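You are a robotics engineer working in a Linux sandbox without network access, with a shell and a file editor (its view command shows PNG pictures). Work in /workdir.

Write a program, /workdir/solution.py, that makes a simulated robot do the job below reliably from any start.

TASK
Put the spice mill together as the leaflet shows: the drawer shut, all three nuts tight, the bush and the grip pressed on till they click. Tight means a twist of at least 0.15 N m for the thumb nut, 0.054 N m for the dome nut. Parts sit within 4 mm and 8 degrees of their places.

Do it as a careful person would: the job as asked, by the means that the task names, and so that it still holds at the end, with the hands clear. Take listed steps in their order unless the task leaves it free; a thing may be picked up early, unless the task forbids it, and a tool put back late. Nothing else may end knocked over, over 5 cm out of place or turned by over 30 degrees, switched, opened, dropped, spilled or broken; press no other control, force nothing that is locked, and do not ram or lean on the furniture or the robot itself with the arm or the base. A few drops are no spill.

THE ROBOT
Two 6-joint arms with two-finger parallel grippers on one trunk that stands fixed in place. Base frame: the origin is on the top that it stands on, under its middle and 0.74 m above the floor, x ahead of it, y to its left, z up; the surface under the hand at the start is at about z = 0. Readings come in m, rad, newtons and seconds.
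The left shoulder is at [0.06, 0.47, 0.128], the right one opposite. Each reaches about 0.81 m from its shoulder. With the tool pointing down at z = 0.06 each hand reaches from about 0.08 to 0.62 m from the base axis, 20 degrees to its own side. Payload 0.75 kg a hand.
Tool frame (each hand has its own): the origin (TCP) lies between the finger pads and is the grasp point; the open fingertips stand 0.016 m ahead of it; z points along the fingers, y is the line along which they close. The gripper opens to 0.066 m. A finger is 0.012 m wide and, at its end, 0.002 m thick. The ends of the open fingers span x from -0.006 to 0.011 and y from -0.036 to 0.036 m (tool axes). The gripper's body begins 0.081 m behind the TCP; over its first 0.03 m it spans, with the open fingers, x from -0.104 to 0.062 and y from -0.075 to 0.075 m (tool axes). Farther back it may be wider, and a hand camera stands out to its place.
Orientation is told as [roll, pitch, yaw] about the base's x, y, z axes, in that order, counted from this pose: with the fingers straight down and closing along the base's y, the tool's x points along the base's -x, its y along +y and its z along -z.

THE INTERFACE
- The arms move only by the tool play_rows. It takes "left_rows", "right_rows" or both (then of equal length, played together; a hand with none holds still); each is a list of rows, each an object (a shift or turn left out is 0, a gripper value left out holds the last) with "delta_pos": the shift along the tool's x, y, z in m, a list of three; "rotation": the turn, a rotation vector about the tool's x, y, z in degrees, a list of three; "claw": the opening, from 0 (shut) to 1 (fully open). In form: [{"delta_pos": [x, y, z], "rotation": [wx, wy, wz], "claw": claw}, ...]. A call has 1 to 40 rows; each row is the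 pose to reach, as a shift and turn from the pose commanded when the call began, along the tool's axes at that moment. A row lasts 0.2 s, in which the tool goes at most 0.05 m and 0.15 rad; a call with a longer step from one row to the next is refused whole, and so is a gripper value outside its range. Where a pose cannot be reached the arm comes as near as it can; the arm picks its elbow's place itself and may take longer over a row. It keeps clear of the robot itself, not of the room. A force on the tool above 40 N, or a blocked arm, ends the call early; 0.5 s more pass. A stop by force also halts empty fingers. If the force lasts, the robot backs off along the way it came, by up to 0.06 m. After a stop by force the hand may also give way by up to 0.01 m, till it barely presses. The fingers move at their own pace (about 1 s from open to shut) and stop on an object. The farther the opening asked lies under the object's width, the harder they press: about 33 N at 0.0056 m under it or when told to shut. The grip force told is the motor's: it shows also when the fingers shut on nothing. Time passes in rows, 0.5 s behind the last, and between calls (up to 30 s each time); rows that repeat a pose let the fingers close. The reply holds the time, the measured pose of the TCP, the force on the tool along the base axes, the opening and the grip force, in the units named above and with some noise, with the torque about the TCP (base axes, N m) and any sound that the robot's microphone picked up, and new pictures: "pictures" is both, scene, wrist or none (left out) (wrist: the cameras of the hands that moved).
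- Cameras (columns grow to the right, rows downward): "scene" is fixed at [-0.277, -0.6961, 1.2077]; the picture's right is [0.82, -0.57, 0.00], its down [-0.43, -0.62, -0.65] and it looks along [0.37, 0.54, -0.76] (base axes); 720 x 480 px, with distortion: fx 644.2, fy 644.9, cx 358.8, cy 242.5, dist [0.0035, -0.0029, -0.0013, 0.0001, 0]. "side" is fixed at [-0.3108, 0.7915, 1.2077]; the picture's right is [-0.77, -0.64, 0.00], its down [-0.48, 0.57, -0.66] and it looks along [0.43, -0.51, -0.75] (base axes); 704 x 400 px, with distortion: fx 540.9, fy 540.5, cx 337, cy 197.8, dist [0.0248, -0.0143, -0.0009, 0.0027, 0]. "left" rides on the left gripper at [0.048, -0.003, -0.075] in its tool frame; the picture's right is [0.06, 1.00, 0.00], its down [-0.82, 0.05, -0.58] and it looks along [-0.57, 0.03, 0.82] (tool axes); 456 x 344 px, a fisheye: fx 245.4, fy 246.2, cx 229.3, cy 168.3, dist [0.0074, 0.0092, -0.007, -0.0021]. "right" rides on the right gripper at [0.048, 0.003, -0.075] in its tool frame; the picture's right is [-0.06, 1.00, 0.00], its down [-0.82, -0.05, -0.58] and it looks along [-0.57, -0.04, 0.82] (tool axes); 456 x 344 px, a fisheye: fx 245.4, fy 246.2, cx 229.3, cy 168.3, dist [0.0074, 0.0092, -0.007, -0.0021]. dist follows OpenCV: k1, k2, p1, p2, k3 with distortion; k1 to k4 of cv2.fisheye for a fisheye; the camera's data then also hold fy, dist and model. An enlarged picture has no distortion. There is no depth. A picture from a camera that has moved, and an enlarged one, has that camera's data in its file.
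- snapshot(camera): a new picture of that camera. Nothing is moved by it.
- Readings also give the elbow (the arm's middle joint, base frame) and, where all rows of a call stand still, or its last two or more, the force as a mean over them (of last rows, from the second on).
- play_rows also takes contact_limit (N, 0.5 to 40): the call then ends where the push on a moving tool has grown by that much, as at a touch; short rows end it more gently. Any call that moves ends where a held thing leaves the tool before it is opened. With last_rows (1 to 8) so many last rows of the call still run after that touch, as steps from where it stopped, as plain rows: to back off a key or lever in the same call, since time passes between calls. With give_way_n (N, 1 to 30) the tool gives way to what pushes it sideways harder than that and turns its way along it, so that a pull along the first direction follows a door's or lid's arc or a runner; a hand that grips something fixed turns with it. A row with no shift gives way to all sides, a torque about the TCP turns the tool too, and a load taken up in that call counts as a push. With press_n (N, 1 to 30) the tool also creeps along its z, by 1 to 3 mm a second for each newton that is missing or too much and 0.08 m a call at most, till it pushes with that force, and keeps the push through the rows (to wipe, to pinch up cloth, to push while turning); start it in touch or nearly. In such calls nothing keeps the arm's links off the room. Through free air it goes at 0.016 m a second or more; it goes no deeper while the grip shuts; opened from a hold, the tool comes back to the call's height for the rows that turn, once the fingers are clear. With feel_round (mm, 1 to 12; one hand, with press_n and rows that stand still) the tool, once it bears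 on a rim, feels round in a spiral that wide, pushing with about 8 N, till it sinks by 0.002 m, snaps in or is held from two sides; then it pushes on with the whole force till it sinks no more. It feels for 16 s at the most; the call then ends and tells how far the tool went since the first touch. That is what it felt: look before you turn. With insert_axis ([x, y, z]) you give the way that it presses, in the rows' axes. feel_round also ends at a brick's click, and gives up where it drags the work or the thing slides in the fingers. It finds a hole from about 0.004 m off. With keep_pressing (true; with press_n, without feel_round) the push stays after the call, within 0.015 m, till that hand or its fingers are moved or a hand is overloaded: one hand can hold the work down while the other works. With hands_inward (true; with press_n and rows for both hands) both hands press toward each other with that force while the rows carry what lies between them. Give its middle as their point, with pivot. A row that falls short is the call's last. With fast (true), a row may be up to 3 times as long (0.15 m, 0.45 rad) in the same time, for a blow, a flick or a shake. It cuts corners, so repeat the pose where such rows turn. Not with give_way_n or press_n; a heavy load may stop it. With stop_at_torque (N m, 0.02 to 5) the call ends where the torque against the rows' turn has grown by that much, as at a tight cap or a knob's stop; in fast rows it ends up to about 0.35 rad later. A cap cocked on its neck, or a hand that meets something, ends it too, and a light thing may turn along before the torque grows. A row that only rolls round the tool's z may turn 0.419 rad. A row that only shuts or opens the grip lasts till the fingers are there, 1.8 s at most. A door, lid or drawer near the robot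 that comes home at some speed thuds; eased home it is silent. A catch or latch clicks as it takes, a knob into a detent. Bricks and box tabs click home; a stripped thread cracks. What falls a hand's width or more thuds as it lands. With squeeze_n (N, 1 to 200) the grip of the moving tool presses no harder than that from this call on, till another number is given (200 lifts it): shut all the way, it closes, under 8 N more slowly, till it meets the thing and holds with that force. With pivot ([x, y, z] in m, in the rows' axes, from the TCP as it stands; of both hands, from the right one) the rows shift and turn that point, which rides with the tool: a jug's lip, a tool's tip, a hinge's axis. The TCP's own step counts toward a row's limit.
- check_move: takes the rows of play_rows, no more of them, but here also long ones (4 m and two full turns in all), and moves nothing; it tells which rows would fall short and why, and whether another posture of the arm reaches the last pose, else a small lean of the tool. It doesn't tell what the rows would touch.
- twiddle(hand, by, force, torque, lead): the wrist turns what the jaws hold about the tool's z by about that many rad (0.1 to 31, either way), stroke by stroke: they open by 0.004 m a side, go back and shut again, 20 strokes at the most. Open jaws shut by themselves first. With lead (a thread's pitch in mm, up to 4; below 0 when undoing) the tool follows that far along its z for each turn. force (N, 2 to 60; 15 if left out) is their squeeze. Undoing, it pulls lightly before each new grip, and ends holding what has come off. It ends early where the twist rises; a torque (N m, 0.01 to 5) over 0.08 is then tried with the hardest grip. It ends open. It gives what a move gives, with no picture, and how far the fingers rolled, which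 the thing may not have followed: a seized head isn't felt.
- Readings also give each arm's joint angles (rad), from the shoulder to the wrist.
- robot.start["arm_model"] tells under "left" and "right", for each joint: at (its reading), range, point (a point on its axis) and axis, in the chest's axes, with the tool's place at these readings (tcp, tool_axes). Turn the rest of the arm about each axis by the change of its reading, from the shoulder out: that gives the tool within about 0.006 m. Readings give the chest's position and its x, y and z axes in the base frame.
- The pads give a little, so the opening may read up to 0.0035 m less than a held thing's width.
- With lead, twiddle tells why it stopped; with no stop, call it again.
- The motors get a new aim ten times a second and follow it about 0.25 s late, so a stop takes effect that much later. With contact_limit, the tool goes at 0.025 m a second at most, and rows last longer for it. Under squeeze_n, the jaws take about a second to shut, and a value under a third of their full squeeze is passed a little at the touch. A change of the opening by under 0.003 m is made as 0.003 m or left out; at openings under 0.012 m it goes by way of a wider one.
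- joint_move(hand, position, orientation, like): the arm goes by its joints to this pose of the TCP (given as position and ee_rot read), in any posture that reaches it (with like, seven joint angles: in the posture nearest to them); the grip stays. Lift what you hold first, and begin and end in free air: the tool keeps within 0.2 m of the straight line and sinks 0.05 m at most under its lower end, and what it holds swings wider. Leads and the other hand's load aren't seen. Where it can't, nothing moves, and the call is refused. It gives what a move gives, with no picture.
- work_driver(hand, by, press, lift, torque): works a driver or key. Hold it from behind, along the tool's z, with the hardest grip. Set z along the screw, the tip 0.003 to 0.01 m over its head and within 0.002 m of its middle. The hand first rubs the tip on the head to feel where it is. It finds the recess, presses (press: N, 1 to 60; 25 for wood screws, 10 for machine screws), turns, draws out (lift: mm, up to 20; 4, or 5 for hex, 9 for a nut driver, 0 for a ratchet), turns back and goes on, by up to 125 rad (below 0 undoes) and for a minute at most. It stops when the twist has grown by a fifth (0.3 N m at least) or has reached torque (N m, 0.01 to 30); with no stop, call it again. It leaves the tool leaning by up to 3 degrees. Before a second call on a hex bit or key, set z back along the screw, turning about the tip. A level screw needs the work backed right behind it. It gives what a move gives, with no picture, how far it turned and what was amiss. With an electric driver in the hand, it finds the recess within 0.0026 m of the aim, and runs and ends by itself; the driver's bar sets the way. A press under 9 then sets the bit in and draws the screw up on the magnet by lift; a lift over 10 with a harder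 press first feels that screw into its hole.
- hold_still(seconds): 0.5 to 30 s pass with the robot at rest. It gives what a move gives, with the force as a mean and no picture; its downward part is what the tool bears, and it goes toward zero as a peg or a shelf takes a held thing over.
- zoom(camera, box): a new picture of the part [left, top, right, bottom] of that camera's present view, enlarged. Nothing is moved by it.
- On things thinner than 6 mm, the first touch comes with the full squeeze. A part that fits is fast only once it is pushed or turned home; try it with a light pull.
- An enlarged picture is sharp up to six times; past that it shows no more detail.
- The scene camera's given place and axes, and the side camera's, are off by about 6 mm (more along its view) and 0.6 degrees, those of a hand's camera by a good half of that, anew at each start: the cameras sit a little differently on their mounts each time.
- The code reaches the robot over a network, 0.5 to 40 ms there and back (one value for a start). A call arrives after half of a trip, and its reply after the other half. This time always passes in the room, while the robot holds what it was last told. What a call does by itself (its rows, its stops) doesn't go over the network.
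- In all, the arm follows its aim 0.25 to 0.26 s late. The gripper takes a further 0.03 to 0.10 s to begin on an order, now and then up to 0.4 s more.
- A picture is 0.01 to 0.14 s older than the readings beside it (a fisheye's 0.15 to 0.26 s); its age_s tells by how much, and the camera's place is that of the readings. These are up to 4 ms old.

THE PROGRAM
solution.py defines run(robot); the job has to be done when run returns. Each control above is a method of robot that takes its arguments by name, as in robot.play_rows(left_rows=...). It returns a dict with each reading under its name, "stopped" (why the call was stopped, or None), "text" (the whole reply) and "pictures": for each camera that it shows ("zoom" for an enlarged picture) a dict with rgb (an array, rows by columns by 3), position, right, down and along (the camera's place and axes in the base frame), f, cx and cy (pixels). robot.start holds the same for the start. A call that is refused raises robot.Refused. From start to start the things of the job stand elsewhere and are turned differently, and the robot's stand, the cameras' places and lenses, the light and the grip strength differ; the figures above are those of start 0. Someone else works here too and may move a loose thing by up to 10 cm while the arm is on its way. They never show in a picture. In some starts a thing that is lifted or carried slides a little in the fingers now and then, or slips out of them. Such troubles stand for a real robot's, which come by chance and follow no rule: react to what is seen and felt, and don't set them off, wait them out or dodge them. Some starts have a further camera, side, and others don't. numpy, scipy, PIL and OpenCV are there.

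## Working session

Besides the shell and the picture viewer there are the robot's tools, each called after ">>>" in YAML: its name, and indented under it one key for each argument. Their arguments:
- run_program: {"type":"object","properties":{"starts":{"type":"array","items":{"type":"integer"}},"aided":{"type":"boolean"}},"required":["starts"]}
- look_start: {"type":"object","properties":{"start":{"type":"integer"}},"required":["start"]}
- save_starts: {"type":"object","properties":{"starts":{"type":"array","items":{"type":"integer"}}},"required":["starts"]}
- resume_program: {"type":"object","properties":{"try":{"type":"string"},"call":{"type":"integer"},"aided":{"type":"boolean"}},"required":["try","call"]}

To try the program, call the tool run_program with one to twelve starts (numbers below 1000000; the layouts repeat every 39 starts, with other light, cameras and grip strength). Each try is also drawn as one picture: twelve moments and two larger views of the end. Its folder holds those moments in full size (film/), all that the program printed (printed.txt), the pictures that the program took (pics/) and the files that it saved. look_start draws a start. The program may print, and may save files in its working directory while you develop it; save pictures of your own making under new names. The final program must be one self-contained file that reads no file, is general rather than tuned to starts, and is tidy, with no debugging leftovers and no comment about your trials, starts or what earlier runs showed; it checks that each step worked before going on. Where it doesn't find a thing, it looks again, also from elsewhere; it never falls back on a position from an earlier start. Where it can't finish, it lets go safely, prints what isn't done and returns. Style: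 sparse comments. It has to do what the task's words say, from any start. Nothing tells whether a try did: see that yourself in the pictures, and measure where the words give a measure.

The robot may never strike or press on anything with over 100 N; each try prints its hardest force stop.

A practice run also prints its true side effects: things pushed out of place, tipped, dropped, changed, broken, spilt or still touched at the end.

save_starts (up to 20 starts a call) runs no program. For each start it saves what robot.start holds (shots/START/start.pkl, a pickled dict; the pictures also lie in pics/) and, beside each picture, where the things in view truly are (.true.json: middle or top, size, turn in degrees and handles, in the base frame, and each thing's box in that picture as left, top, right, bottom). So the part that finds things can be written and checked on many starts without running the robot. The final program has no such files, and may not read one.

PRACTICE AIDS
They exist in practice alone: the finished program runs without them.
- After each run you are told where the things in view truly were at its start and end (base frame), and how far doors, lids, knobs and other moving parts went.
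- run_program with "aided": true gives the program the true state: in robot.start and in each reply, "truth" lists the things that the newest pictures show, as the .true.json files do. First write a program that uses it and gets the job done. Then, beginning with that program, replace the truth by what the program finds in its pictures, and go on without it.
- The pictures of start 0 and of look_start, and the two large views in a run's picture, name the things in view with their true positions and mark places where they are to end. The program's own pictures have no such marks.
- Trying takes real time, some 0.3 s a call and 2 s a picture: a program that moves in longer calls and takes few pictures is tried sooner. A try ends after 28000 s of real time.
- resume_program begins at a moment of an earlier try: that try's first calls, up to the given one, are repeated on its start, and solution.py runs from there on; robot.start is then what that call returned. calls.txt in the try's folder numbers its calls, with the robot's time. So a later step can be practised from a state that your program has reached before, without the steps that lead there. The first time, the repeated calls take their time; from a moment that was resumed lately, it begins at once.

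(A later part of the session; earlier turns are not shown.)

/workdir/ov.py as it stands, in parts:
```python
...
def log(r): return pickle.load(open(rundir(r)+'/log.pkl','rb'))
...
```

```bash
cd /workdir && cat src/parts.py src/scene.py src/job.py src/steps.py
```

```text
# ---------------------------------------------------------------- the parts

POSTS = (62, -62)
FRAME = [box((-58, 58), (-79, 79), (76, 88)), tube(23.1, 28, 88, 94.5)]
FRAME += [Lathe([(0, 88), (6.85, 88), (6.85, 132.3), (2.7, 132.3), (2.7, 150.4), (1.7, 151.4), (0, 151.4)], (0, y, 0), soft=(4, 5)) for y in POSTS]
FRAME += [box((-47, 47), (s * 29.3, s * 57.5), (12, 76)) for s in (1, -1)]
FRAME += [Lathe([(0, 12), (4, 12), (4, 14.7), (0, 14.7)], (x, y, 0), soft=(2,)) for x in (54, -54) for y in (72, -72)]
PLINTH = [box((-67, 67), (-84, 84), (0, 12))]
FRAME_BLOCKS = [Block((-67, 67), (-84, 84), (0, 14)), Block((-47, 47), (-58, 58), (0, 88)), Block((-58, 58), (-79, 79), (76, 88)),
                Block(28, None, (88, 94.5))] + [Block(r, None, (88, z), (0, y)) for y in POSTS for r, z in ((7, 132.3), (3, 151.4))]


def turns(n):
    return [pose(rz(2 * math.pi * i / n)) for i in range(n)]


def pinch(point, R, depth):
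    """The tool's pose that has the point (mm) so deep between the fingertips."""
    return pose(R, np.array(point) * MM - R @ (PAD - depth * MM * EZ))


def astride(point, floor, best, azimuth=0, leans=(0, 5, 10, 15, 20, 25, 30, 40)):
    """Grasps from above with the fingertips just over the floor, each with a cost."""
    return [(pinch(point, attitude(azimuth * DEG, lean * DEG), (point[2] - floor - 5.2 * abs(math.sin(lean * DEG))) / math.cos(lean * DEG)),
             abs(lean - best) / 10) for lean in leans]


def crosswise(heights, depths, best):
    """Grasps that suit a part both lying and upright."""
    return [(pinch((0, 0, z), attitude(0, lean * DEG), depth), abs(lean - best) / 15 + i / 2 + j / 2)
            for lean in (-70, -60, -50, -40, -30, 40, 50, 60, 70, 80) for i, z in enumerate(heights) for j, depth in enumerate(depths)]


def lying(tilt, middle, height):
    return shift(z=height * MM) @ pose(ry(tilt * DEG)) @ shift(z=-middle * MM)


class Kind:
    def __init__(self, name, shape, blocks, width, grasps, rest=np.eye(4), round=True):
        self.name, self.shape, self.blocks, self.width, self.grasps = name, shape, blocks, width * MM, grasps
        self.rest, self.round = rest, round
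        self.points = np.vstack([b.points() for b in blocks])
        self.middle = (self.points.min(0) + self.points.max(0)) / 2
        self.radius = np.linalg.norm(self.points - self.middle, axis=1).max()


def turned(name, profile, width, grasps, soft=(), **more):
    r, z = np.max(profile, 0)
    more.setdefault('blocks', [Block(r, None, (0, z))])
    return Kind(name, [Lathe(profile, soft=soft)], width=width, grasps=grasps, **more)


DRAWER = Kind(
    'drawer',
    [box((-7.8, 0), (-32.3, 32.3), (0, 42.5)), box((79.8, 83.6), (-25.7, 25.7), (0, 38.4)), box((0, 83.6), (-25.7, 25.7), (0, 3)),
     Lathe([(0, 0), (4.9, 0), (4.9, 11), (10, 11), (10, 21.6), (0, 21.6)], (-7.8, 0, 22.3), ry(-90 * DEG))]
    + [box((0, 70), (s * 23.6, s * 27.4), (0, 38.4)) for s in (1, -1)]
    + [Hull([(x, s * (y - t), z) for x, y in ((70, 27.4), (83.6, 25.7)) for t in (0, 3.8) for z in (0, 38.4)]) for s in (1, -1)],
    [Block((-8, 0), (-32.3, 32.3), (0, 42.5)), Block((0, 84), (-27.5, 27.5), (0, 38.5)), Block((-29.5, -8), (-10, 10), (12, 32))],
    20, astride((-24, 0, 22.3), 10, 20), round=False)
SPINDLE = turned(
    'spindle', [(0, 0), (2.2, 0), (3.25, 1), (3.25, 20.7), (14.7, 20.7), (6.9, 42.7), (4.67, 42.7), (4.67, 116.3), (3.7, 116.3), (3.7, 126.4),
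                (3.1, 126.4), (3.1, 135.5), (2.1, 136.5), (0, 136.5)], 9.4, crosswise((90, 105, 75), (5, 3), -50), soft=(2, 11),
    blocks=[Block(3.3, None, (0, 21)), Block(14.7, None, (21, 28)), Block(11, None, (28, 43)), Block(4.7, None, (43, 137))],
    rest=lying(96, 68.5, 10.5))
RING = turned('ring', [(16.4, 0), (22.4, 0), (22.4, 18.7), (16.4, 18.7)], 44.8, astride((0, 0, 14.5), 8.5, 25))
HOPPER = turned(
    'hopper', [(22.8, 0), (25, 0), (25, 15), (39.2, 35.3), (36.6, 35.3), (22.8, 15)], 2.5,
    [(pinch((-33.5, 0, 29), attitude(0, 35 * DEG, s * 90 * DEG) @ ry(a * DEG), 8), abs(a) / 20) for s in (1, -1) for a in (0, -20, 20)],
    blocks=[Block(25, None, (0, 15)), Block(33, None, (15, 26)), Block(39.3, None, (26, 35.3))])
BRIDGE = Kind(
    'bridge',
    [tube(7.85, 13.9, 0, 10.8)] + [s for k in (1, -1) for s in (tube(3.64, 10.9, 0, 9.2, (k * 62, 0, 0)), box((k * 12, k * 53.6), (-7.25, 7.25), (0, 9.2)))],
    [Block((-62, 62), (-7.3, 7.3), (0, 9.2)), Block(13.9, None, (0, 11)), Block(11, None, (0, 9.2), (62, 0)), Block(11, None, (0, 9.2), (-62, 0))],
    14.5, astride((-26, 0, 6), 1.5, 20) + [(G, cost + 3) for G, cost in astride((30, 0, 6), 1.5, 0, leans=(0, -10))], round=False)
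THUMB_NUT = turned('thumb nut', [(3.4, 0), (7, 0), (7, 4.4), (13.35, 4.4), (13.35, 14), (3.4, 14)], 26.7, astride((0, 0, 9.5), 3, 0))
BUSH = turned('bush', [(5.25, 0), (7.5, 0), (7.5, 7.7), (12.5, 7.7), (12.5, 16.6), (5.25, 16.6)], 25, astride((0, 0, 13), 8.5, 15))
SPACER = turned('spacer', [(5.5, 0), (9.95, 0), (9.95, 11), (6.5, 11), (5.5, 9.8)], 19.9, astride((0, 0, 7), 1.5, 15))
COLLAR = turned('collar', [(5.55, 0), (19.85, 0), (19.85, 8.6), (6.55, 8.6), (5.55, 7.4)], 39.7, astride((0, 0, 5.5), 1.5, 15))
CRANK = Kind(
    'crank',
    [Lathe([(5.2, 0), (11.9, 0), (11.9, 11), (5.2, 11)], soft=(0, 3)), box((10, 73), (-5.55, 5.55), (0, 7.8)),
     Lathe([(0, 0), (9.9, 0), (9.9, 7.8), (2.95, 7.8), (2.95, 22.6), (2, 23.6), (0, 23.6)], (80.4, 0, 0), soft=(4,))],
    [Block(12, None, (0, 11)), Block((0, 80), (-5.6, 5.6), (0, 8)), Block(10, None, (0, 8), (80.4, 0)), Block(3, None, (0, 23.6), (80.4, 0))],
    11.1, astride((24, 0, 5), 1.5, 15, 180) + [(G, cost + 1) for G, cost in astride((26, 0, 5), 1.5, 0, leans=(0, 10, 20))], round=False)
DOME_NUT = turned('dome nut', [(0, 0), (10.76, 0), (10.76, 12), (8.9, 12), (8.9, 14), (6, 17.5), (0, 19)], 21.5, astride((0, 0, 7.5), 1.5, 0), soft=(4, 5))
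GRIP = turned('grip', [(2.8, 0), (10.5, 0), (12.6, 15), (13.9, 26.7), (11.2, 33.1), (0, 33.1), (0, 15), (2.8, 15)], 27.6,
              crosswise((24,), (7, 4), -50), soft=(2, 3), rest=lying(85, 17, 13))
WOOD = Kind('spindle block', [box((-35, 35), (-35, 35), (0, 22))], [Block((-35, 35), (-35, 35), (0, 22))], 70, [], round=False)
KINDS = [DRAWER, SPINDLE, RING, HOPPER, BRIDGE, THUMB_NUT, BUSH, SPACER, COLLAR, CRANK, DOME_NUT, GRIP, WOOD]


class Part:
    def __init__(self, kind, T):
        self.kind, self.T = kind, T
        self.fitted = False

    @property
    def middle(self):
        return apply(self.T, self.kind.middle)

    def blocks(self):
        return [b.placed(self.T) for b in self.kind.blocks]


# ---------------------------------------------------------------- seeing

HEART = np.array([0, 0, 0.07])


def post(arm, heading, reach, height, lean=0.0):
    """A posture by the hand's bearing from its own shoulder, counted toward the other arm (degrees)."""
    a = heading * DEG * SIGN[arm.side]
    place = [*(SHOULDER[arm.side][:2] + reach * np.array([math.cos(a), math.sin(a)])), height]
    return ik(arm.side, pose(attitude(a, lean * DEG), place))


def fit(view, shape, T, others, mm, deg, R, reach=0):
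    """Fits a pose known to within mm and deg along the axes in which R is its attitude."""
    start = T
    if reach:
        start = pose(T[:3, :3], coarse(view, shape, T, others, reach * MM * view.f[0] / norm(T[:3, 3]))[0][:3, 3])
    return refine(view, shape, start, (T, info(np.array(mm), np.array(deg), R)), others, (10, 6, 4, 3))


def seek_frame(view, T0, others):
    """The mill's frame in a picture, from a guess that may be some centimetres and degrees off."""
    tries = [coarse(view, FRAME + PLINTH, pose(rz(a), (0, 0, dz)) @ T0, others, 100)
             for dz in (-0.025, 0, 0.025) for a in np.arange(-3, 4) * 0.05]
    tries.sort(key=lambda t: -t[1])
    prior = T0, info(30, 6)
    return max((refine(view, FRAME, T, prior, others, (10, 6, 4, 3, 2)) for T, _ in tries[:4]), key=lambda r: r[2])


class Scene:
    """What is known of the room. Once the mill is found, its frame is the room's."""

    def __init__(self, robot):
        self.arms = [Arm(robot, side) for side in ('left', 'right')]
        self.origin = np.eye(4)
        self.parts, self.fixed = [], list(FIXTURES)

    def other(self, arm):
        return self.arms[arm is self.arms[0]]

    def blocks(self, arm, skip=()):
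        loose = [b for p in self.parts if p not in skip and p is not arm.held for b in p.blocks()]
        return self.fixed + loose + arm_blocks(self.other(arm))

    def bodies(self, arm, skip=None):
        """All that can hide something from the arm's camera."""
        C = inv(arm.camera)
        near = [p for p in self.parts if p is not skip and norm(p.middle - arm.T[:3, 3]) < 0.3]
        return [arm.hand(), (FRAME + PLINTH, C)] + [(p.kind.shape, C @ self.place(p)) for p in near]

    def place(self, part):
        return next((arm.T @ inv(arm.grasp) for arm in self.arms if arm.held is part), part.T)

    def travel(self, arm, q, **options):
        hand = hand_balls(max(arm.opening, options.get('claw', 0)))
        if arm.held:
            P = apply(inv(arm.grasp), arm.held.kind.points)
            hand = np.vstack([hand, np.c_[P, np.zeros(len(P))]])
        for _ in range(3):
            if arm.go(route(arm, q, self.blocks(arm) + [TABLE], hand), rest=1, **options):
                return
            if arm.held and arm.opening < arm.held.kind.width / 2:
                break
        raise Trouble('the %s arm was stopped: %s' % (arm.side, arm.stopped))

    def park(self, arm):
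        self.travel(arm, post(arm, 0, 0.2, 0.27))

    def dark_patch(self, arm):
        """Where on the table the arm's picture shows the most dark wood."""
        x, y = np.meshgrid(np.arange(0.1, 0.6, 0.01), np.arange(-0.45, 0.45, 0.01))
        P = np.c_[x.ravel(), y.ravel(), np.full(x.size, 0.06)]
        px = arm.wide.pixels(apply(inv(arm.camera), P))
        colour = arm.wide.sample(arm.wide.log, px)[:, 0]
        colour -= np.median(arm.wide.log[:100, 100:-100], (0, 1))
        dark = (colour[:, 1] < -0.35) & (colour[:, 0] - colour[:, 1] > 0.08) & arm.wide.inside(px)
        mass = cv2.GaussianBlur(dark.reshape(x.shape).astype(np.float32), (0, 0), 4)
        return mass.max(), P[mass.argmax()] * [1, 1, 0]

    def find_mill(self):
        for heading in (60, 35, 80):
            found = []
            for arm in self.arms:
                self.travel(arm, post(arm, heading, 0.22, 0.28, 18))
                arm.see_fingers(arm.snapshot())
                mass, spot = self.dark_patch(arm)
                found.append((mass / norm(spot - SHOULDER[arm.side]), spot, arm))
            for _, spot, arm in sorted(found, key=lambda f: -f[0]):
                q = arm.solve(arm.gaze(spot + HEART, arm.heading(spot), 45 * DEG, 0.33))
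                if q is None:
                    continue
                self.travel(arm, q)
                T, _, score = seek_frame(arm.zoom([spot + HEART], 0.15), inv(arm.camera) @ shift(*spot), [arm.hand()])
                if score > 0.2:
                    W = arm.camera @ T
                    return pose(rz(bearing(W[:3, 0])), W[:3, 3] * [1, 1, 0])
        raise Trouble('the mill was not found')

    def calibrate(self, arm):
        """Looks at the mill from several sides to learn the arm's true geometry."""
        shots = []
        for swing, slant, distance, roll in ((0, 45, 0.32, 0), (-25, 45, 0.3, 17), (25, 45, 0.3, -17), (0, 65, 0.33, 0), (0, 28, 0.28, 0),
                                             (-12, 35, 0.26, -30), (12, 58, 0.26, 30), (0, 55, 0.38, 0), (-15, 60, 0.38, 0)):
            q = arm.solve(arm.gaze(HEART, arm.heading(HEART) + swing * DEG, slant * DEG, distance, roll * DEG))
            if q is None or clearance(arm_balls(arm, q, hand_balls(OPEN)), self.blocks(arm) + [TABLE]) < 0.03:
                continue
            self.travel(arm, q)
            if len(arm.mounts) < 4:
                arm.see_fingers(arm.snapshot())
            view = arm.zoom([HEART], 0.135)
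            T, H, score = seek_frame(view, inv(arm.camera), [arm.hand()])
            if score > 0.2:
                shots.append((arm.read, view))
                arm.sights.append((arm.read, T, root(H, 0.25, 0.1)))
                arm.calibrate(self.origin)
            if len(shots) == 6:
                break
        if len(shots) < 3:
            raise Trouble('the %s camera does not see the mill well enough' % arm.side)
        arm.sights = []
        for read, view in shots:
            T = inv(arm.at(read + arm.zero) @ arm.mount)
            T, H, _ = refine(view, FRAME, T, (T, info(20, 4)), [arm.hand()], (6, 4, 3, 2))
            arm.sights.append((read, T, root(H, 0.25, 0.1)))
        arm.calibrate(self.origin)

    def settle_in(self):
        for arm in self.arms:
            arm.hold()
        self.origin = inv(self.find_mill())
        self.fixed = [b.placed(self.origin) for b in FIXTURES] + FRAME_BLOCKS
        for arm in self.arms:
            arm.base = self.origin
        for arm in self.arms:
            self.park(self.other(arm))
            self.calibrate(arm)
        self.park(self.arms[1])

    def sight(self, arm, part, reach=12):
        """Measures a loose part's place anew; tells how well the picture shows it."""
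        view = arm.zoom(apply(part.T, part.kind.points), (reach + 4) * MM)
        tilt = 3 if part.T[2, 2] < 0.9 else 0.2
        T, _, score = fit(view, part.kind.shape, inv(arm.camera) @ part.T, self.bodies(arm, part),
                          (10, 10, 0.3), (tilt, tilt, 10), part.T[:3, :3], reach)
        if score > 0.12:
            part.T = arm.camera @ T
        return score


# ---------------------------------------------------------------- handling

RISE = 0.055
SPARE = 0.012


def strain(q):
    return (0.6 * abs(q[3]) + 3 * max(0, abs(q[5]) - 2.2) + 5 * max(0, 0.7 + BEND - q[2])
            + 5 * max(0, 0.6 - q[4]) + 8 * max(0, q[4] - 2.05))


class Seat:
    """Where a part goes: its equivalent poses, the way out of them and how far out it first touches."""

    def __init__(self, poses, entry, out=EZ, stop=0.0, hover=(0, 0, 25)):
        self.poses, self.entry, self.out, self.stop, self.hover = poses, entry * MM, out, stop * MM, np.array(hover) * MM

    def stations(self, T):
        at = lambda d: shift(*self.out * d) @ T
        return [at(self.stop), at((self.stop + self.entry) / 2), shift(*self.hover) @ at(self.entry + 0.003)]


class Hands(Scene):
    def spread(self, kind):
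        return min(OPEN, kind.width + SPARE)

    def cost(self, arm, poses, opening, blocks, close=()):
        """How awkward it is to pass through these tool poses; the close blocks may be all but touched."""
        qs = [arm.solve(T) for T in poses]
        if any(q is None for q in qs):
            return math.inf
        hand, gap = hand_balls(opening), 0.008
        for q in qs:
            balls = arm_balls(arm, q, hand)
            gap = clearance(balls, blocks, gap)
            if gap < 0.002 or clearance(balls, [TABLE, *close], 0.001) < 0.0004:
                return math.inf
        return max(map(strain, qs)) + (0.008 - gap) / 0.002

    def ways_in(self, kind, T):
        back = shift(z=-0.022) if kind is HOPPER else np.eye(4)
        return [T, T @ back, shift(z=RISE / 2) @ T @ back, shift(z=RISE) @ T @ back]

    def pick_cost(self, arm, part, T, G, blocks):
        """The best of the part's equivalent poses to take it in by the grasp G."""
        kind, best = part.kind, (math.inf, None)
        own = [] if kind is HOPPER else [b.placed(T) for b in kind.blocks]
        if kind.round and abs(T[2, 2]) < 0.9:
            level = pose(rz(math.atan2(T[2, 1], T[2, 0])))
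            starts = [T @ level, T @ level @ pose(rz(math.pi))]
        else:
            starts = [T @ t for t in (turns(24) if kind.round else turns(2 if kind is BRIDGE else 1))]
        for S in starts:
            if (S @ G)[2, 2] < -0.4:
                best = min(best, (self.cost(arm, self.ways_in(kind, S @ G), self.spread(kind), blocks, own), S), key=lambda c: c[0])
        return best

    def seat_cost(self, arm, part, seat, G):
        stack = [p for p in self.parts if p.fitted]
        blocks = [b for b in self.blocks(arm, [part, *stack]) if b not in FRAME_BLOCKS]
        close = FRAME_BLOCKS + [b for p in stack for b in p.blocks()]
        costs = [(self.cost(arm, [S @ G for S in seat.stations(T)], part.kind.width + 0.008, blocks, close), T) for T in seat.poses]
        return min(costs, key=lambda c: c[0])

    def plan(self, part, seat):
        """An arm, a grasp, and the part's pose as taken and as seated."""
        plans = []
        for arm in self.arms:
            blocks = self.blocks(arm, [part])
            for G, extra in part.kind.grasps:
                there, goal = self.seat_cost(arm, part, seat, G)
                if there < math.inf:
                    here, start = self.pick_cost(arm, part, part.T, G, blocks)
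                    plans.append((here + there + extra, arm, G, start, goal))
        plans = [p for p in plans if p[0] < math.inf]
        return min(plans, key=lambda p: p[0])[1:] if plans else None

    def take(self, arm, part, G, start):
        kind = part.kind
        self.park(self.other(arm))
        part.T = start
        self.travel(arm, arm.solve(self.ways_in(kind, start @ G)[-1]), claw=OPEN)
        if self.sight(arm, part) < 0.12:
            raise Trouble('the %s is not where it lay' % kind.name)
        if kind.round:
            part.T = part.T @ pose(rz(-offset(start, part.T)[5]))
        T = part.T @ G
        near = T @ shift(z=-0.022) if kind is HOPPER else shift(z=min(0.03, kind.points[:, 2].max() + 0.003)) @ T
        arm.go(arm.line(near), claw=self.spread(kind))
        arm.settle(near, PAD, np.array([1, 1, 2]), 1)
        arm.go(arm.line(moved(T, offset(T, near) * 0.15)), speed=0.5)
        arm.settle(T, PAD, 0.6, 0.7)
        arm.claw(0)
        if abs(arm.opening - kind.width + 0.001) > 0.003:
            raise Trouble('the fingers missed the %s' % kind.name)
        arm.held, arm.grasp = part, inv(part.T) @ arm.T
        arm.grasp = arm.grasp @ shift(y=(inv(arm.grasp) @ G)[1, 3])
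        arm.go(arm.line(shift(z=RISE) @ arm.T), speed=0.5)

    def check_hold(self, arm):
        """Measures how the part sits in the fingers."""
        part = arm.held
        T = self.place(part)
        view = arm.zoom(apply(T, part.kind.points), 0.006)
        T, _, score = fit(view, part.kind.shape, inv(arm.camera) @ T, self.bodies(arm, part),
                          (1, 0.5, 0.5), (1, 3, 1), inv(arm.grasp)[:3, :3])
        if part.kind.round:
            T = T @ pose(rz(-offset(inv(arm.grasp @ arm.mount), T)[5]))
        arm.grasp = inv(arm.mount @ T)
        return score

    def depth(self, arm, goal, out):
        return (self.place(arm.held)[:3, 3] - goal[:3, 3]) @ out

    def feed(self, arm, goal, out, end, step=0.004):
        """Moves the held part along its way in until it gets to the end or stops."""
        nose, stalls = inv(arm.grasp)[:3, 3], 0
        while stalls < 2:
            now = self.depth(arm, goal, out)
            if now < end + 0.0005:
                break
            target = max(now - step * (1 + stalls), end - 0.002 * stalls)
            arm.steer(shift(*out * target) @ goal @ arm.grasp, nose, 0.3 + 1.2 * np.abs(out), 0.7, learn=False)
            stalls = stalls + 1 if now - self.depth(arm, goal, out) < min(0.001, 0.3 * (now - target)) else 0
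        return self.depth(arm, goal, out)

    def insert(self, arm, seat, goal, nose=(0, 0, 0)):
        at = lambda d: shift(*seat.out * d) @ goal @ arm.grasp
        self.travel(arm, arm.solve(seat.stations(goal)[-1] @ arm.grasp))
        self.check_hold(arm)
        nose = apply(inv(arm.grasp), nose)
        arm.go(arm.line(shift(*seat.hover * [1, 1, 0.3]) @ at(seat.entry + 0.003)), speed=0.5)
        arm.go(arm.line(shift(z=0.001) @ at(seat.entry + 0.004)), speed=0.3)
        arm.settle(at(seat.entry + 0.002), nose, 0.25 + 0.75 * np.abs(seat.out), 0.5)
        return self.feed(arm, goal, seat.out, seat.stop - 0.004 * (seat.stop == 0))

    def release(self, arm, leave=0.06):
        part = arm.held
        part.T = self.place(part)
        arm.relax()
        arm.claw(part.kind.width + 0.008)
        arm.held = None
        if part.kind is HOPPER:
            arm.go(arm.line(arm.T @ shift(z=-0.022)), speed=0.5)
        arm.go(arm.line(shift(z=leave) @ arm.T), speed=0.6)


# ---------------------------------------------------------------- the job

def upright(z, y=0.0, n=24):
    return [shift(0, y * MM, z * MM) @ t for t in turns(n)]


class Job(Hands):
    def loose(self, kind):
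        return next(p for p in self.parts if p.kind is kind and not p.fitted)

    def mount(self, kind, seat, nose=(0, 0, 0)):
        part = self.loose(kind)
        plan = self.plan(part, seat)
        if plan is None:
            raise Trouble('no way to take the %s to its place' % kind.name)
        arm, G, start, goal = plan
        self.take(arm, part, G, start)
        left = self.insert(arm, seat, goal, nose)
        return arm, part, goal, left

    def simple(self, kind, seat, nose=(0, 0, 0)):
        arm, part, goal, left = self.mount(kind, seat, nose)
        self.release(arm, max(0.06, seat.entry + 0.01) if seat.out is EZ else 0.09)
        part.fitted = True

    def drawer(self):
        self.simple(DRAWER, Seat([shift(-0.047, 0, 0.0125)], 84, -EX, hover=(-16, 0, 25)), (0.084, 0, 0))

    def spindle(self):
        self.simple(SPINDLE, Seat(upright(56), 17, hover=(0, 0, 30)))

    def ring(self):
        self.simple(RING, Seat(upright(88), 105))

    def hopper(self):
        self.simple(HOPPER, Seat(upright(94.5), 99))

    def bridge(self):
        self.simple(BRIDGE, Seat([shift(z=0.1323) @ pose(rz(a * DEG)) for a in (90, -90)], 61))

    STEPS = ['drawer', 'spindle', 'ring', 'hopper', 'bridge']
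```

```bash
cd /workdir && cat exp/log.py exp/dev.py exp/truth.py exp/e9.py exp/e5.py ov.py mv.py mont.py; head -c 600 exp/mills.py
```

```text
import pickle, time, sys, types, traceback, base64, zlib, io
LOG, FITS, NOTE = [], {}, ['']
class Proxy:
    def __init__(self, robot, n=0):
        self.r, self.n, self.start, self.Refused, self.truth, self.t = robot, n, robot.start, robot.Refused, None, robot.start['t']
    def __getattr__(self, name):
        def call(**k):
            out = getattr(self.r, name)(**k)
            self.n += 1
            self.t = out.get('t', self.t)
            if out.get('truth'): self.truth = out['truth']
            for p in (out.get('pictures') or {}).values():
                p['n'], p['truth'] = self.n, out.get('truth')
            if out.get('stopped'): say('STOP', name, out['stopped'])
            for line in out['text'].split('\n'):
                if 'sound' in line or 'heard' in line: say('   ', line)
            LOG.append(dict(tag='call', n=self.n, name=name, text=out['text'], args={a: b for a, b in k.items() if 'rows' not in a}))
            return out
        return call
ROBOT = [None]
def say(*a):
    with np.printoptions(precision=2, suppress=True, linewidth=200):
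        line = '%d ' % ROBOT[0].n + ' '.join(('%.2f' % x if isinstance(x, float) else str(x)) for x in a)
    with open('trace.txt', 'a') as f: f.write(line + '\n')
def six(d): return np.r_[d[:3] / MM, d[3:] / DEG]
def hook(cls, name):
    def deco(f):
        old = getattr(cls, name)
        setattr(cls, name, lambda *a, **k: f(old, *a, **k))
    return deco
@hook(Arm, 'send')
def _(old, self, aims, *a, **k):
    before = self.read.copy()
    ok = old(self, aims, *a, **k)
    LOG.append(dict(tag='move', n=ROBOT[0].n, side=self.side, before=before, read=self.read.copy(), sent=self.sent.copy(), t=ROBOT[0].t, f=self.force, tq=self.torque, opening=self.opening,
                    stopped=self.stopped, zero=self.zero.copy(), T=self.T, lag=self.lag.copy(), held=self.held and (self.held.kind.name, self.T @ inv(self.grasp))))
    return ok
@hook(Arm, 'settle')
def _(old, self, T, point=PAD, *a, **k):
    n, e0 = ROBOT[0].n, self.error(T, point)
    ok = old(self, T, point, *a, **k)
    say('  settle', ok, ROBOT[0].n - n, e0[:3], '->', self.error(T, point))
    return ok
@hook(Arm, 'calibrate')
def _(old, self, nominal):
    self.misfits = old(self, nominal)
    return self.misfits
@hook(View, '__init__')
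def _(old, self, pic):
    old(self, pic); self.pic = pic
_refine = refine
def refine(view, shape, T, prior, others=(), *a, **k):
    out = _refine(view, shape, T, prior, others, *a, **k)
    key = (view.pic['n'], id(shape) if not k.get('only') else 0)
    if key not in FITS or out[2] > FITS[key][4] or shape is not FRAME and not k.get('only'):
        FITS[key] = (view.pic, shape, out[0], others, out[2], prior, T)
    return out
_mod = types.ModuleType('sol'); sys.modules['sol'] = _mod
def register():
    for k, v in list(globals().items()):
        if isinstance(v, type) and v.__module__ == globals().get('__name__'):
            v.__module__ = 'sol'; setattr(_mod, k, v)
def shared():
    return [ROBOT[0], *KINDS, *FRAME_BLOCKS, *FIXTURES]
class Pk(pickle.Pickler):
    def persistent_id(self, o):
        return next((i for i, s in enumerate(self.S) if o is s), None) if isinstance(o, (Proxy, Kind, Block)) else None
class Up(pickle.Unpickler):
    def persistent_load(self, i): return shared()[i]
def checkpoint(job, name):
    register()
    keep = [(a.wide, a.wide.maps, a.wide.pic) for a in job.arms]
    for a in job.arms: a.wide.maps = {}
    f = io.BytesIO(); p = Pk(f); p.S = shared(); p.dump(job)
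    pickle.dump((ROBOT[0].n, f.getvalue()), open('ck_%s.pkl' % name, 'wb'))
    say('==', name, 't', ROBOT[0].t)
def restore(path):
    register()
    n, blob = pickle.load(open(path, 'rb'))
    ROBOT[0].n = n
    return Up(io.BytesIO(blob)).load()
def dump():
    register()
    pickle.dump(LOG, open('log.pkl', 'wb'))
    pickle.dump(FITS, open('fits.pkl', 'wb'))
TRUE_NAMES = {'mill drawer': (DRAWER, -0.027), 'grinding spindle': (SPINDLE, 0), 'grinding ring': (RING, 0), 'brass hopper': (HOPPER, 0), 'mill bridge': (BRIDGE, 0),
              'thumb nut': (THUMB_NUT, 0), 'nylon bush': (BUSH, 0), 'spacer': (SPACER, 0), 'notched collar': (COLLAR, 0), 'mill crank': (CRANK, -0.039),
              'dome nut': (DOME_NUT, 0), 'crank grip': (GRIP, 0), 'spindle block': (WOOD, 0)}


@hook(Scene, 'sight')
def _(old, self, arm, part, *a, **k):
    T0 = part.T
    s = old(self, arm, part, *a, **k)
    say('  sight', part.kind.name, s, six(offset(T0, part.T)))
    return s
@hook(Hands, 'check_hold')
def _(old, self, arm, *a, **k):
    G0 = arm.grasp
    s = old(self, arm, *a, **k)
    say('  hold', s, 'open', arm.opening * 1000, six(offset(inv(G0), inv(arm.grasp))))
    return s
@hook(Hands, 'plan')
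def _(old, self, part, *a, **k):
    t = time.process_time(); p = old(self, part, *a, **k)
    say('  plan', part.kind.name, '%.1fs' % (time.process_time() - t), p and (p[0].side, 'pick', p[0].solve(p[2] @ p[1]), 'seat', p[0].solve(p[3] @ p[1]), 'lean', round(math.degrees(math.acos(-(p[3] @ p[1])[2, 2])))))
    return p
@hook(Hands, 'feed')
def _(old, self, arm, goal, *a, **k):
    n = ROBOT[0].n; d = old(self, arm, goal, *a, **k)
    say('  feed', ROBOT[0].n - n, 'left', d * 1000, six(offset(goal, self.place(arm.held))), 'F', arm.force)
    return d
@hook(Hands, 'release')
def _(old, self, arm, *a, **k):
    part = arm.held; old(self, arm, *a, **k)
    v = arm.zoom([part.middle], 0.07)
    FITS[(v.pic['n'], 0)] = (v.pic, part.kind.shape, inv(arm.camera) @ part.T, self.bodies(arm, part), 0, None, None)
    if hasattr(self, 'W'):
        for t in v.pic['truth'] or []:
            if TRUE_NAMES.get(t['name'], [0])[0] is part.kind and norm(apply(inv(self.W), t['centre']) - part.middle) < 0.1:
                say('  TRUE', t['name'], apply(inv(self.W), t['centre']) * 1000, t['yaw'], t['tilt'], t['foot_top_z'], 'mine', part.middle * 1000)
def run(robot):
    ROBOT[0] = robot = Proxy(robot)
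    try:
        if RESUME:
            job = restore(RESUME[0]); steps = Job.STEPS[Job.STEPS.index(RESUME[1]):]
        else:
            job = Job(robot); steps = Job.STEPS
            job.settle_in(); true_survey(job)
        for name in steps:
            checkpoint(job, name)
            getattr(job, name)()
            if name == LAST: break
        checkpoint(job, 'end')
    except Exception:
        say(traceback.format_exc()[-900:])
    dump()


def true_mill(things):
    m = next(m for key, m in MILLS if any(norm(np.array(t['centre']) - key) < 0.003 for t in things if t['name'] == 'mill drawer'))
    return shift(round((m[0] - 0.035) / 0.05) * 0.05 + 0.035, round(m[1] / 0.05) * 0.05)
def true_parts(things, W):
    out = []
    for t in things:
        if t['name'] in TRUE_NAMES:
            kind, dx = TRUE_NAMES[t['name']]
            yaw = t['yaw'] + {DRAWER: 90, SPINDLE: -90, GRIP: 180}.get(kind, 0)
            out.append(Part(kind, inv(W) @ pose(rz(yaw * DEG), [*t['centre'][:2], 0]) @ shift(dx) @ kind.rest))
    return out
def true_survey(job):
    things = ROBOT[0].start['truth']
    job.W = true_mill(things)
    job.parts = true_parts(things, job.W)
    job.fixed.append(Block((0, 200), (-260, 260), (0, 320), T=shift(0.2) @ pose(ry(33 * DEG))))
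    say('mill err', six(offset(job.W, inv(job.origin))), [(a.zero / DEG, a.misfits) for a in job.arms])


def run(robot):
    ROBOT[0] = robot = Proxy(robot)
    arm = Arm(robot, 'right'); arm.hold()
    rng = np.random.default_rng(int(abs(robot.start['right_position'][1]) * 1e4))
    def slide(d, *before):
        C = fk(arm.side, arm.sent)
        arm.send([ik(arm.side, shift(*x) @ C) for x in (*before, d)])
    for k in range(7):
        r, h = rng.uniform(0.33, 0.54), rng.uniform(-0.3, 0.6)
        T = pose(attitude(h + rng.uniform(-0.3, 0.3), rng.uniform(0.2, 0.5)), [0.06 + r * math.cos(h), -0.47 + r * math.sin(h), 0.2])
        for v in range(5):
            arm.go([arm.solve(shift(*rng.normal(0, 0.01, 2), 0.03) @ T)]); arm.go(arm.line(shift(z=0.008) @ T), speed=0.5); arm.go(arm.line(T), speed=0.3)
            out = []
            for i in range(10):
                e = arm.error(T, PAD)[:3] * MM
                out.append(e / MM)
                if v == 0: arm.steer(T, PAD, np.array([0.25, 0.25, 1]), 0.7)
                if v == 1: slide(e * [1, 1, 0.7])
                if v == 2: d = e * [0.7, 0.7, 0.5]; slide(d, d + [0, 0, 0.003])
                if v == 3: d = e * [0.7, 0.7, 0.5]; slide(d, d + [0, 0, 0.012])
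                if v == 4: d = e * [0.7, 0.7, 0.5]; slide(d, *[d + a * np.array([math.cos(b), math.sin(b), 0]) for a, b in ((0.003, 0), (0.0025, 2.1), (0.002, 4.2), (0.0015, 0))])
            p0 = arm.T[:3, 3]; slide([0, 0, -0.003])
            LOG.append(dict(tag='try', v=v, out=np.array(out), drift=(arm.T[:3, 3] - p0) / MM))
    dump()


def run(robot):
    arms = [Arm(robot, s) for s in ('left', 'right')]
    things = [t for t in robot.start['truth'] if 'jar' not in t['name'] and t['name'] != 'leaflet']
    LOG.append(dict(tag='truth', things=robot.start['truth']))
    mill = next(np.array(m) for key, m in MILLS if any(norm(np.array(t['centre']) - key) < 0.003 for t in things if t['name'] == 'mill drawer'))
    def at(arm, hd, r, z, lean=0):
        hd = hd * DEG * SIGN[arm.side]
        return ik(arm.side, pose(attitude(hd, lean * DEG), [*(SHOULDER[arm.side][:2] + r * np.array([math.cos(hd), math.sin(hd)])), z]))
    for arm in arms:
        arm.go([at(arm, 0, 0.2, 0.28)])
    for arm in arms:
        done = set()
        for hd, r, z in ((-35, 0.19, 0.28), (10, 0.19, 0.28), (50, 0.19, 0.28), (90, 0.19, 0.28), (85, 0.38, 0.26), (45, 0.42, 0.26), (5, 0.42, 0.26)):
            arm.go([at(arm, hd, r, z)], rest=2)
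            v = arm.snapshot(); rec(arm, v, 'survey')
            for i, t in enumerate(things):
                P = apply(inv(arm.camera), [t['centre']]); px = v.pixels(P)[0]
                if i not in done and 50 < px[0] < 406 and 20 < px[1] < (200 if abs(px[0] - 228) < 70 else 135) and (t['centre'][1] * SIGN[arm.side] < 0.05):
                    done.add(i)
                    rec(arm, arm.zoom([t['centre']], max(t['size']) / 2 + 0.025), 'part', thing=t)
        c = mill + [0, 0, 0.07]
        for daz, slant, dist, roll in ((0, 50, 0.32, 0), (-25, 45, 0.3, 0.3), (25, 45, 0.3, -0.3), (0, 65, 0.33, 0), (0, 30, 0.28, 0)):
            q = ik(arm.side, arm.gaze(c, heading(arm.side, c) + daz * DEG, slant * DEG, dist, roll))
            if q is None: continue
            arm.go([q], rest=2)
            rec(arm, arm.snapshot(), 'snap')
            rec(arm, arm.zoom([c], 0.135), 'mill')
        arm.go([at(arm, 20, 0.22, 0.28), at(arm, -10, 0.2, 0.28)])
    dump()
"""ov.py run n1 n2 ... : overlays of logged fits (no n: list)"""
from dev import *
import types
from mont import mont
g=load('src/geo.py','src/vis.py','src/arm.py','src/room.py','src/parts.py','src/scene.py','src/job.py','src/steps.py')
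globals().update({k:v for k,v in g.items() if k!='__name__'})
m=types.ModuleType('sol'); m.__dict__.update(g); sys.modules['sol']=m
np.set_printoptions(linewidth=200,suppress=True,precision=2)
def rundir(r): return sorted(glob.glob('/workdir/runs/'+r+'*'),key=len)[0] if not os.path.exists('/workdir/runs/'+r) else '/workdir/runs/'+r
def fits(r): return pickle.load(open(rundir(r)+'/fits.pkl','rb'))
def log(r): return pickle.load(open(rundir(r)+'/log.pkl','rb'))
def draw(pic,items,scale=1,gamma=0.8):
    v=View(pic); im=cv2.resize((255*(v.rgb/255.)**gamma).astype(np.uint8),None,fx=scale,fy=scale,interpolation=cv2.INTER_CUBIC)
    for shape,T,o in items:
        try: P,px,n,ol,idx=v.outline(shape,T,o,7)
        except Exception: continue
        for p,k in zip(px,ol): cv2.circle(im,(int(((p[0]+.5)*scale-.5)*16),int(((p[1]+.5)*scale-.5)*16)),12,(255,0,255) if k else (0,255,255),-1,cv2.LINE_AA,4)
    return im
def show(spec,scale=1):
    r,ns=spec.split(':'); F=fits(r); out=[]
    for n in map(int,ns.split(',')):
        fs=[f for k,f in F.items() if k[0]==n]
        im=draw(fs[0][0],[f[1:4] for f in fs],scale); cv2.putText(im,'%s:%d %s'%(r[-7:],n,' '.join('%.2f'%f[4] for f in fs)),(4,16),0,0.5,(255,0,0),1); out.append(im)
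    return out
if __name__=='__main__':
    if ':' not in sys.argv[1]: print([(k[0],round(float(f[4]),2)) for k,f in fits(sys.argv[1]).items()])
    else:
        sc=float(os.environ.get('S',0.8)); ims=[i for s in sys.argv[1:] for i in show(s,sc)]
        mont(ims,'v/a.png',int(os.environ.get('C',4)),1,False)
from ov import *
L=[l for l in log(sys.argv[1]) if l['tag']=='move']
np.set_printoptions(precision=1,sign=' ',floatmode='fixed')
f=lambda v,w=5:' '.join('%*.1f'%(w,x) for x in v)
for a,b in zip(sys.argv[2::2],sys.argv[3::2]):
  prev=None
  for l in L:
    if int(a)<=l['n']<=int(b):
        p=(l['held'][1] if l['held'] else l['T'])[:3,3]*1000
        print(l['n'],'daim',f((l['sent']-prev['sent'])*1000),'|dq',f((l['read']-l['before'])*1000),'|gap',f((l['sent']-l['read'])*1000),'|p',f(p,6),'|F',f(l['f']))
    prev=l
import sys
from PIL import Image, ImageDraw
def mont(files,out,cols=3,scale=1.0,label=True):
    ims=[Image.open(f).convert('RGB') if isinstance(f,str) else Image.fromarray(f) for f in files]
    if scale!=1: ims=[i.resize((int(i.width*scale),int(i.height*scale)),Image.LANCZOS) for i in ims]
    w=max(i.width for i in ims); h=max(i.height for i in ims)
    cols=min(cols,len(ims))
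    W=Image.new('RGB',(w*cols,h*((len(ims)+cols-1)//cols)))
    d=ImageDraw.Draw(W)
    for k,i in enumerate(ims):
        W.paste(i,((k%cols)*w,(k//cols)*h))
        if label: d.text(((k%cols)*w+3,(k//cols)*h+3),files[k].split('/')[-1] if isinstance(files[k],str) else str(k),fill=(255,0,255))
    W.save(out)
if __name__=='__main__':
    mont(sys.argv[4:],sys.argv[1],int(sys.argv[2]),float(sys.argv[3]))

MILLS = [([0.104, 0.1, 0.021], [0.327, -0.007, 0]), ([0.164, 0.17, 0.021], [0.344, -0.013, 0]), ([0.07, 0.189, 0.021], [0.275, 0.16, 0]), ([0.164, 0.177, 0.021], [0.34, -0.011, 0]), ([0.179, 0.233, 0.021], [0.332, -0.007, 0]), ([0.204, 0.21, 0.021], [0.308, 0.038, 0]), ([0.172, 0.019, 0.021], [0.33, 0.001, 0]), ([0.276, 0.06, 0.021], [0.355, -0.111, 0]), ([0.291, 0.334, 0.021], [0.334, 0.106, 0]), ([0.134, 0.067, 0.021], [0.331, 0.002, 0]), ([0.188, 0.028, 0.021], [0.333, 0.096, 0]), ([0.104, 0.245, 0.021], [0.335, 0.0, 0]), ([0.165, -0.127, 0.021], [0.343, -0.192, 0]), ([0.169, 0.111, 0.021]
```

View /workdir/start0/pics/000_scene.png

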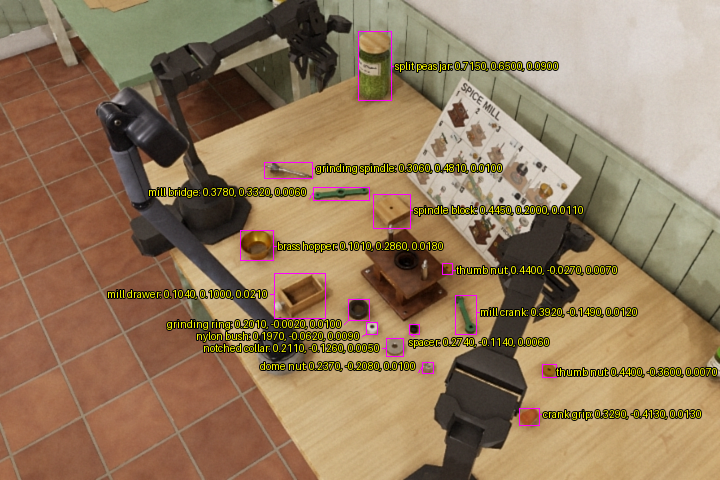

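```bash
cd /workdir && cat t16.py t17.py dev.py; python3 - <<'E'
from ov import *
L=log('010_start2')
import collections
print(collections.Counter(l['tag'] for l in L))
l=[l for l in L if l['tag']=='mill'][0]; print({k:(v if k!='pic' else list(v)) for k,v in l.items()})
E
python3 ov.py 011_start2; python3 ov.py 011_start35; cat runs/011_start35/trace.txt
```

```text
from t10 import *
out=pickle.load(open('v/fits010.pkl','rb'))
def root(H,mm,deg): return np.linalg.cholesky(np.linalg.inv(np.linalg.inv(H)+np.linalg.inv(info(mm,deg)))).T
def truemill(st): m=MILLS[st][1];return shift(round((m[0]-0.035)/0.05)*0.05+0.035,round(m[1]/0.05)*0.05)
def cal(side,W,rows,fin,sq=0.2):
    obs=[(r,root(r['H'],0.25,0.1)) for r in rows];FA=root(fin[2],0.3,0.2);S=shift(*SHOULDER[side])
    pr=np.r_[0.02,0.02,0.003,0.3*DEG,0.3*DEG,3*DEG,np.array([sq,sq,3,2,5])*DEG,[0.005]*3,[0.4*DEG]*3]
    un=lambda x:(moved(S,x[:6])@inv(S),np.r_[0,x[6:11]],moved(MOUNT[side],x[11:]))
    def res(x):
        B,z,M=un(x)
        return np.r_[np.concatenate([A@offset(r['T'],inv(B@fk(side,r['read']+z)@M)@W) for r,A in obs]),FA@offset(fin[1],inv(M)),x/pr]
    x=np.zeros(17)
    for it in range(6):
        r0=res(x);J=np.stack([(res(x+1e-6*e)-r0)/1e-6 for e in np.eye(len(x))],1)
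        w=1/np.sqrt(1+r0**2/(4 if it>1 else 1e4));w[-17:]=1
        x=x-np.linalg.solve((J.T*w)@J,J.T@(w*r0))
    B,z,M=un(x)
    e=np.array([np.r_[(apply(r['T'],[0,0,0.1])-apply(inv(B@fk(side,r['read']+z)@M)@W,[0,0,0.1]))*1000,offset(r['T'],inv(B@fk(side,r['read']+z)@M)@W)[3:]/DEG] for r in rows])
    return (B,z,M),x,e
if __name__=='__main__':
  for st in STARTS:
    for side in('left','right'):
        rows=[r for r in out[st,side][1] if r['s']>0.18]
        c,x,e=cal(side,truemill(st),rows,max(out[st,side][0],key=lambda m:m[0]))
        print(st,side,x[:3]*1000,x[3:11]/DEG,np.sqrt((e**2).mean(0)),e[:,2])
from t16 import *
from t12 import bundle
D=dict(tx=58,ty=79,tz=88,tz0=76,py=62,tr=3,pr=7,pz=132.5,pt=151.2,so=28,si=23,sz=94.3,wx=46.2,wy=57,oy=29.3,sx=54,sy=71,sr=4.5,sh=14,hr=18,bx=66,by=83.5,bz=11)
def mill2(d,base=False):
    s=[box((-d['tx'],d['tx']),(-d['ty'],d['ty']),(d['tz0'],d['tz']))]
    for g in (1,-1):
        s.append(Lathe([(0,d['tz']),(d['pr'],d['tz']),(d['pr'],d['pz']),(d['tr'],d['pz']),(d['tr'],d['pt']-1),(d['tr']-1,d['pt']),(0,d['pt'])],(0,g*d['py'],0),soft=(4,5)))
        s.append(box((-d['wx'],d['wx']),(g*d['oy'],g*d['wy']),(12,d['tz0'])))
        for k in (1,-1): s.append(Lathe([(0,12),(d['sr'],12),(d['sr'],d['sh']),(0,d['sh'])],(k*d['sx'],g*d['sy'],0),soft=(2,)))
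    s.append(tube(d['si'],d['so'],d['tz'],d['sz']))
    if base: s.append(box((-d['bx'],d['bx']),(-d['by'],d['by']),(3,d['bz'])))
    return s
if __name__=='__main__':
  F=[];G={}
  for st in STARTS:
    for side in('left','right'):
        rows=out[st,side][1];fin=max(out[st,side][0],key=lambda m:m[0]);W=truemill(st)
        (B,z,M),x,e=cal(side,W,[r for r in rows if r['s']>0.2],fin)
        L=[l for l in pickle.load(open(f'runs/010_start{st}/log.pkl','rb')) if l['tag']=='mill' and l['side']==side]
        G[st,side]=[]
        for l in L:
            T=inv(B@fk(side,l['read']+z)@M)@W
            f=dict(v=View(l['pic']),T=T,pr=(T,info(5,1)),oth=[(fingers(0.066),inv(M))],read=l['read']);F.append(f);G[st,side].append(f)
  free=[k for k in D if k not in('py','tz','hr','bx','by','bz')]
  D,sd=bundle(F[::2],mill2,D,free,it=6,wide=7)
  print(' '.join(f'{k}={D[k]:.2f}({s:.2f})' for k,s in zip(free,sd)))
  for base in (False,True):
    sh=mill2(D,base);E=[]
    for (st,side),g in G.items():
        for f in g: f['T'],f['H'],f['s']=refine(f['v'],sh,f['pr'][0],(f['pr'][0],info(20,4)),f['oth'],(6,4,3,2))
        c,x,e=cal(side,truemill(st),g,max(out[st,side][0],key=lambda m:m[0]));E.append(e)
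        if not base: print(st,side,x[:3]*1000,x[3:11]/DEG,np.sqrt((e**2).mean(0)),np.array([f['s'] for f in g]))
    E=np.vstack(E);print(np.sqrt((E**2).mean(0)),np.median(np.abs(E),0))
  mont([draw(f['v'],[(mill2(D),f['T'],f['oth'])],1.7) for f in (F[41],F[62])],'v/a.png',2,1)
import sys,os,pickle,glob,json,time
def load(*files):
    g={'__name__':'sol'}
    src=''.join(open('/workdir/'+f).read() for f in files)
    open('/tmp/_dev_src.py','w').write(src)
    exec(compile(src,'/tmp/_dev_src.py','exec'),g)
    return g
Counter({'move': 26, 'part': 18, 'survey': 14, 'snap': 8, 'mill': 8, 'truth': 1})
{'tag': 'mill', 'side': 'left', 'read': array([ 0.95, -0.82,  2.28,  0.01,  1.2 , -0.03]), 'opening': 0.066, 'pic': ['position', 'right', 'down', 'along', 'f', 'cx', 'cy', 'age_s', 'rgb'], 't': 21.7}
[(4, 0.67), (6, 0.58), (8, 0.3), (11, 0.67), (12, 0.34), (14, 0.72), (15, 0.44), (17, 0.69), (18, 0.3), (20, 0.41), (22, 0.41), (24, 0.31), (27, 0.55), (28, 0.36), (30, 0.54), (31, 0.32), (33, 0.59), (34, 0.4), (36, 0.35), (38, 0.33), (40, 0.34), (44, 0.12)]
[(4, 0.77), (6, 0.64), (8, 0.17), (10, 0.13), (12, 0.76), (14, 0.59), (16, 0.17), (18, 0.12), (20, 0.67), (22, 0.56), (24, 0.22), (27, 0.77), (28, 0.4), (30, 0.47), (32, 0.34), (34, 0.41), (36, 0.41), (38, 0.34), (41, 0.58), (42, 0.33), (44, 0.3), (46, 0.36), (48, 0.32), (50, 0.41), (52, 0.29), (56, 0.14), (72, 0.16), (121, 0.0), (124, 0.38), (131, 0.25), (157, 0.0), (160, 0.11)]
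53 mill err [8.51 4.65 0.   0.   0.   1.09] [(array([ 0.  , -0.02, -0.11,  1.36,  0.1 , -1.5 ]), array([1.31, 0.78, 0.45, 1.79, 1.52, 0.74])), (array([ 0.  ,  0.11, -0.01, -2.33, -2.14,  1.77]), array([0.92, 2.31, 1.89, 1.58, 1.52, 2.41]))]
53 == drawer t 68.00
53   plan drawer 0.0s ('left', 'pick', array([ 1.34, -0.35,  2.72, -0.49,  0.82,  1.86]), 'seat', array([ 1.47,  0.11,  2.15, -0.45,  0.89,  1.75]), 'lean', 20)
56   sight drawer 0.14 [-1.09 -1.58 -0.09  0.02  0.1  -1.05]
57   settle True 0 [0.9  0.43 0.12] -> [ 0.9   0.43  0.12 -0.15 -0.15  0.23]
68   settle False 10 [-0.53 -0.39 -5.06] -> [-0.36  0.43  0.07  0.13  0.43  0.6 ]
72   hold 0.16 open 19.20 [ 0.66 -0.14 -0.15 -0.15  0.03  0.81]
81   settle True 7 [ 1.09  0.24 -0.96] -> [-0.52 -0.18 -0.08  0.21 -0.04 -0.03]
117   feed 36 left 1.55 [-1.55 -2.1  -0.41 -1.07  0.1  -1.13] F [-6.4 -1.7 -1. ]
121   TRUE mill drawer [-22.  -0.  33.] -90.00 0 [0.012, 0.054] mine [-21.27  -2.24  33.29]
121 == spindle t 122.20
121   plan spindle 2.1s ('left', 'pick', array([ 2.28,  0.18,  2.41, -0.78,  1.14,  2.6 ]), 'seat', array([0.77, 0.44, 1.45, 0.59, 1.9 , 0.77]), 'lean', 50)
124   sight spindle 0.38 [ 0.26 -1.97  2.65 -1.43  1.87  0.14]
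125   settle True 0 [-0.86 -0.23 -0.79] -> [-0.86 -0.23 -0.79  0.14  0.28 -0.1 ]
127   settle True 1 [ 0.41 -0.27 -4.56] -> [ 0.18 -0.3  -0.46  0.17 -0.22 -0.09]
131   hold 0.25 open 9.00 [-0.   -0.08 -0.27  0.04 -0.35 -0.  ]
143   settle False 10 [ 1.08  0.11 -1.64] -> [-0.01 -0.62 -0.51  0.27  0.03 -0.24]
153   feed 10 left 1.31 [-1.6  -1.91  1.31 -0.29  0.78  0.09] F [ 1.7  0.  12.3]
157   TRUE grinding spindle [ -7.  -0. 125.] -105.00 7 [0.055, 0.195] mine [ -0.66  -1.56 125.81]
157 == ring t 155.80
157   plan ring 0.5s ('left', 'pick', array([ 0.45, -0.06,  2.47, -0.54,  0.92,  2.19]), 'seat', array([ 1.09, -0.16,  2.21, -0.02,  0.66,  0.05]), 'lean', 25)
160   sight ring 0.11 [0. 0. 0. 0. 0. 0.]
160 Traceback (most recent call last):
  File "solution.py", line 1370, in run
    getattr(job, name)()
    ~~~~~~~~~~~~~~~~~~^^
  File "solution.py", line 1204, in ring
    self.simple(RING, Seat(upright(88), 105))
    ~~~~~~~~~~~^^^^^^^^^^^^^^^^^^^^^^^^^^^^^^
  File "solution.py", line 1193, in simple
    arm, part, goal, left = self.mount(kind, seat, nose)
                            ~~~~~~~~~~^^^^^^^^^^^^^^^^^^
  File "solution.py", line 1188, in mount
    self.take(arm, part, G, start)
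    ~~~~~~~~~^^^^^^^^^^^^^^^^^^^^^
  File "solution.py", line 1108, in take
    raise Trouble('the %s is not where it lay' % kind.name)
sol.Trouble: the ring is not where it lay
```

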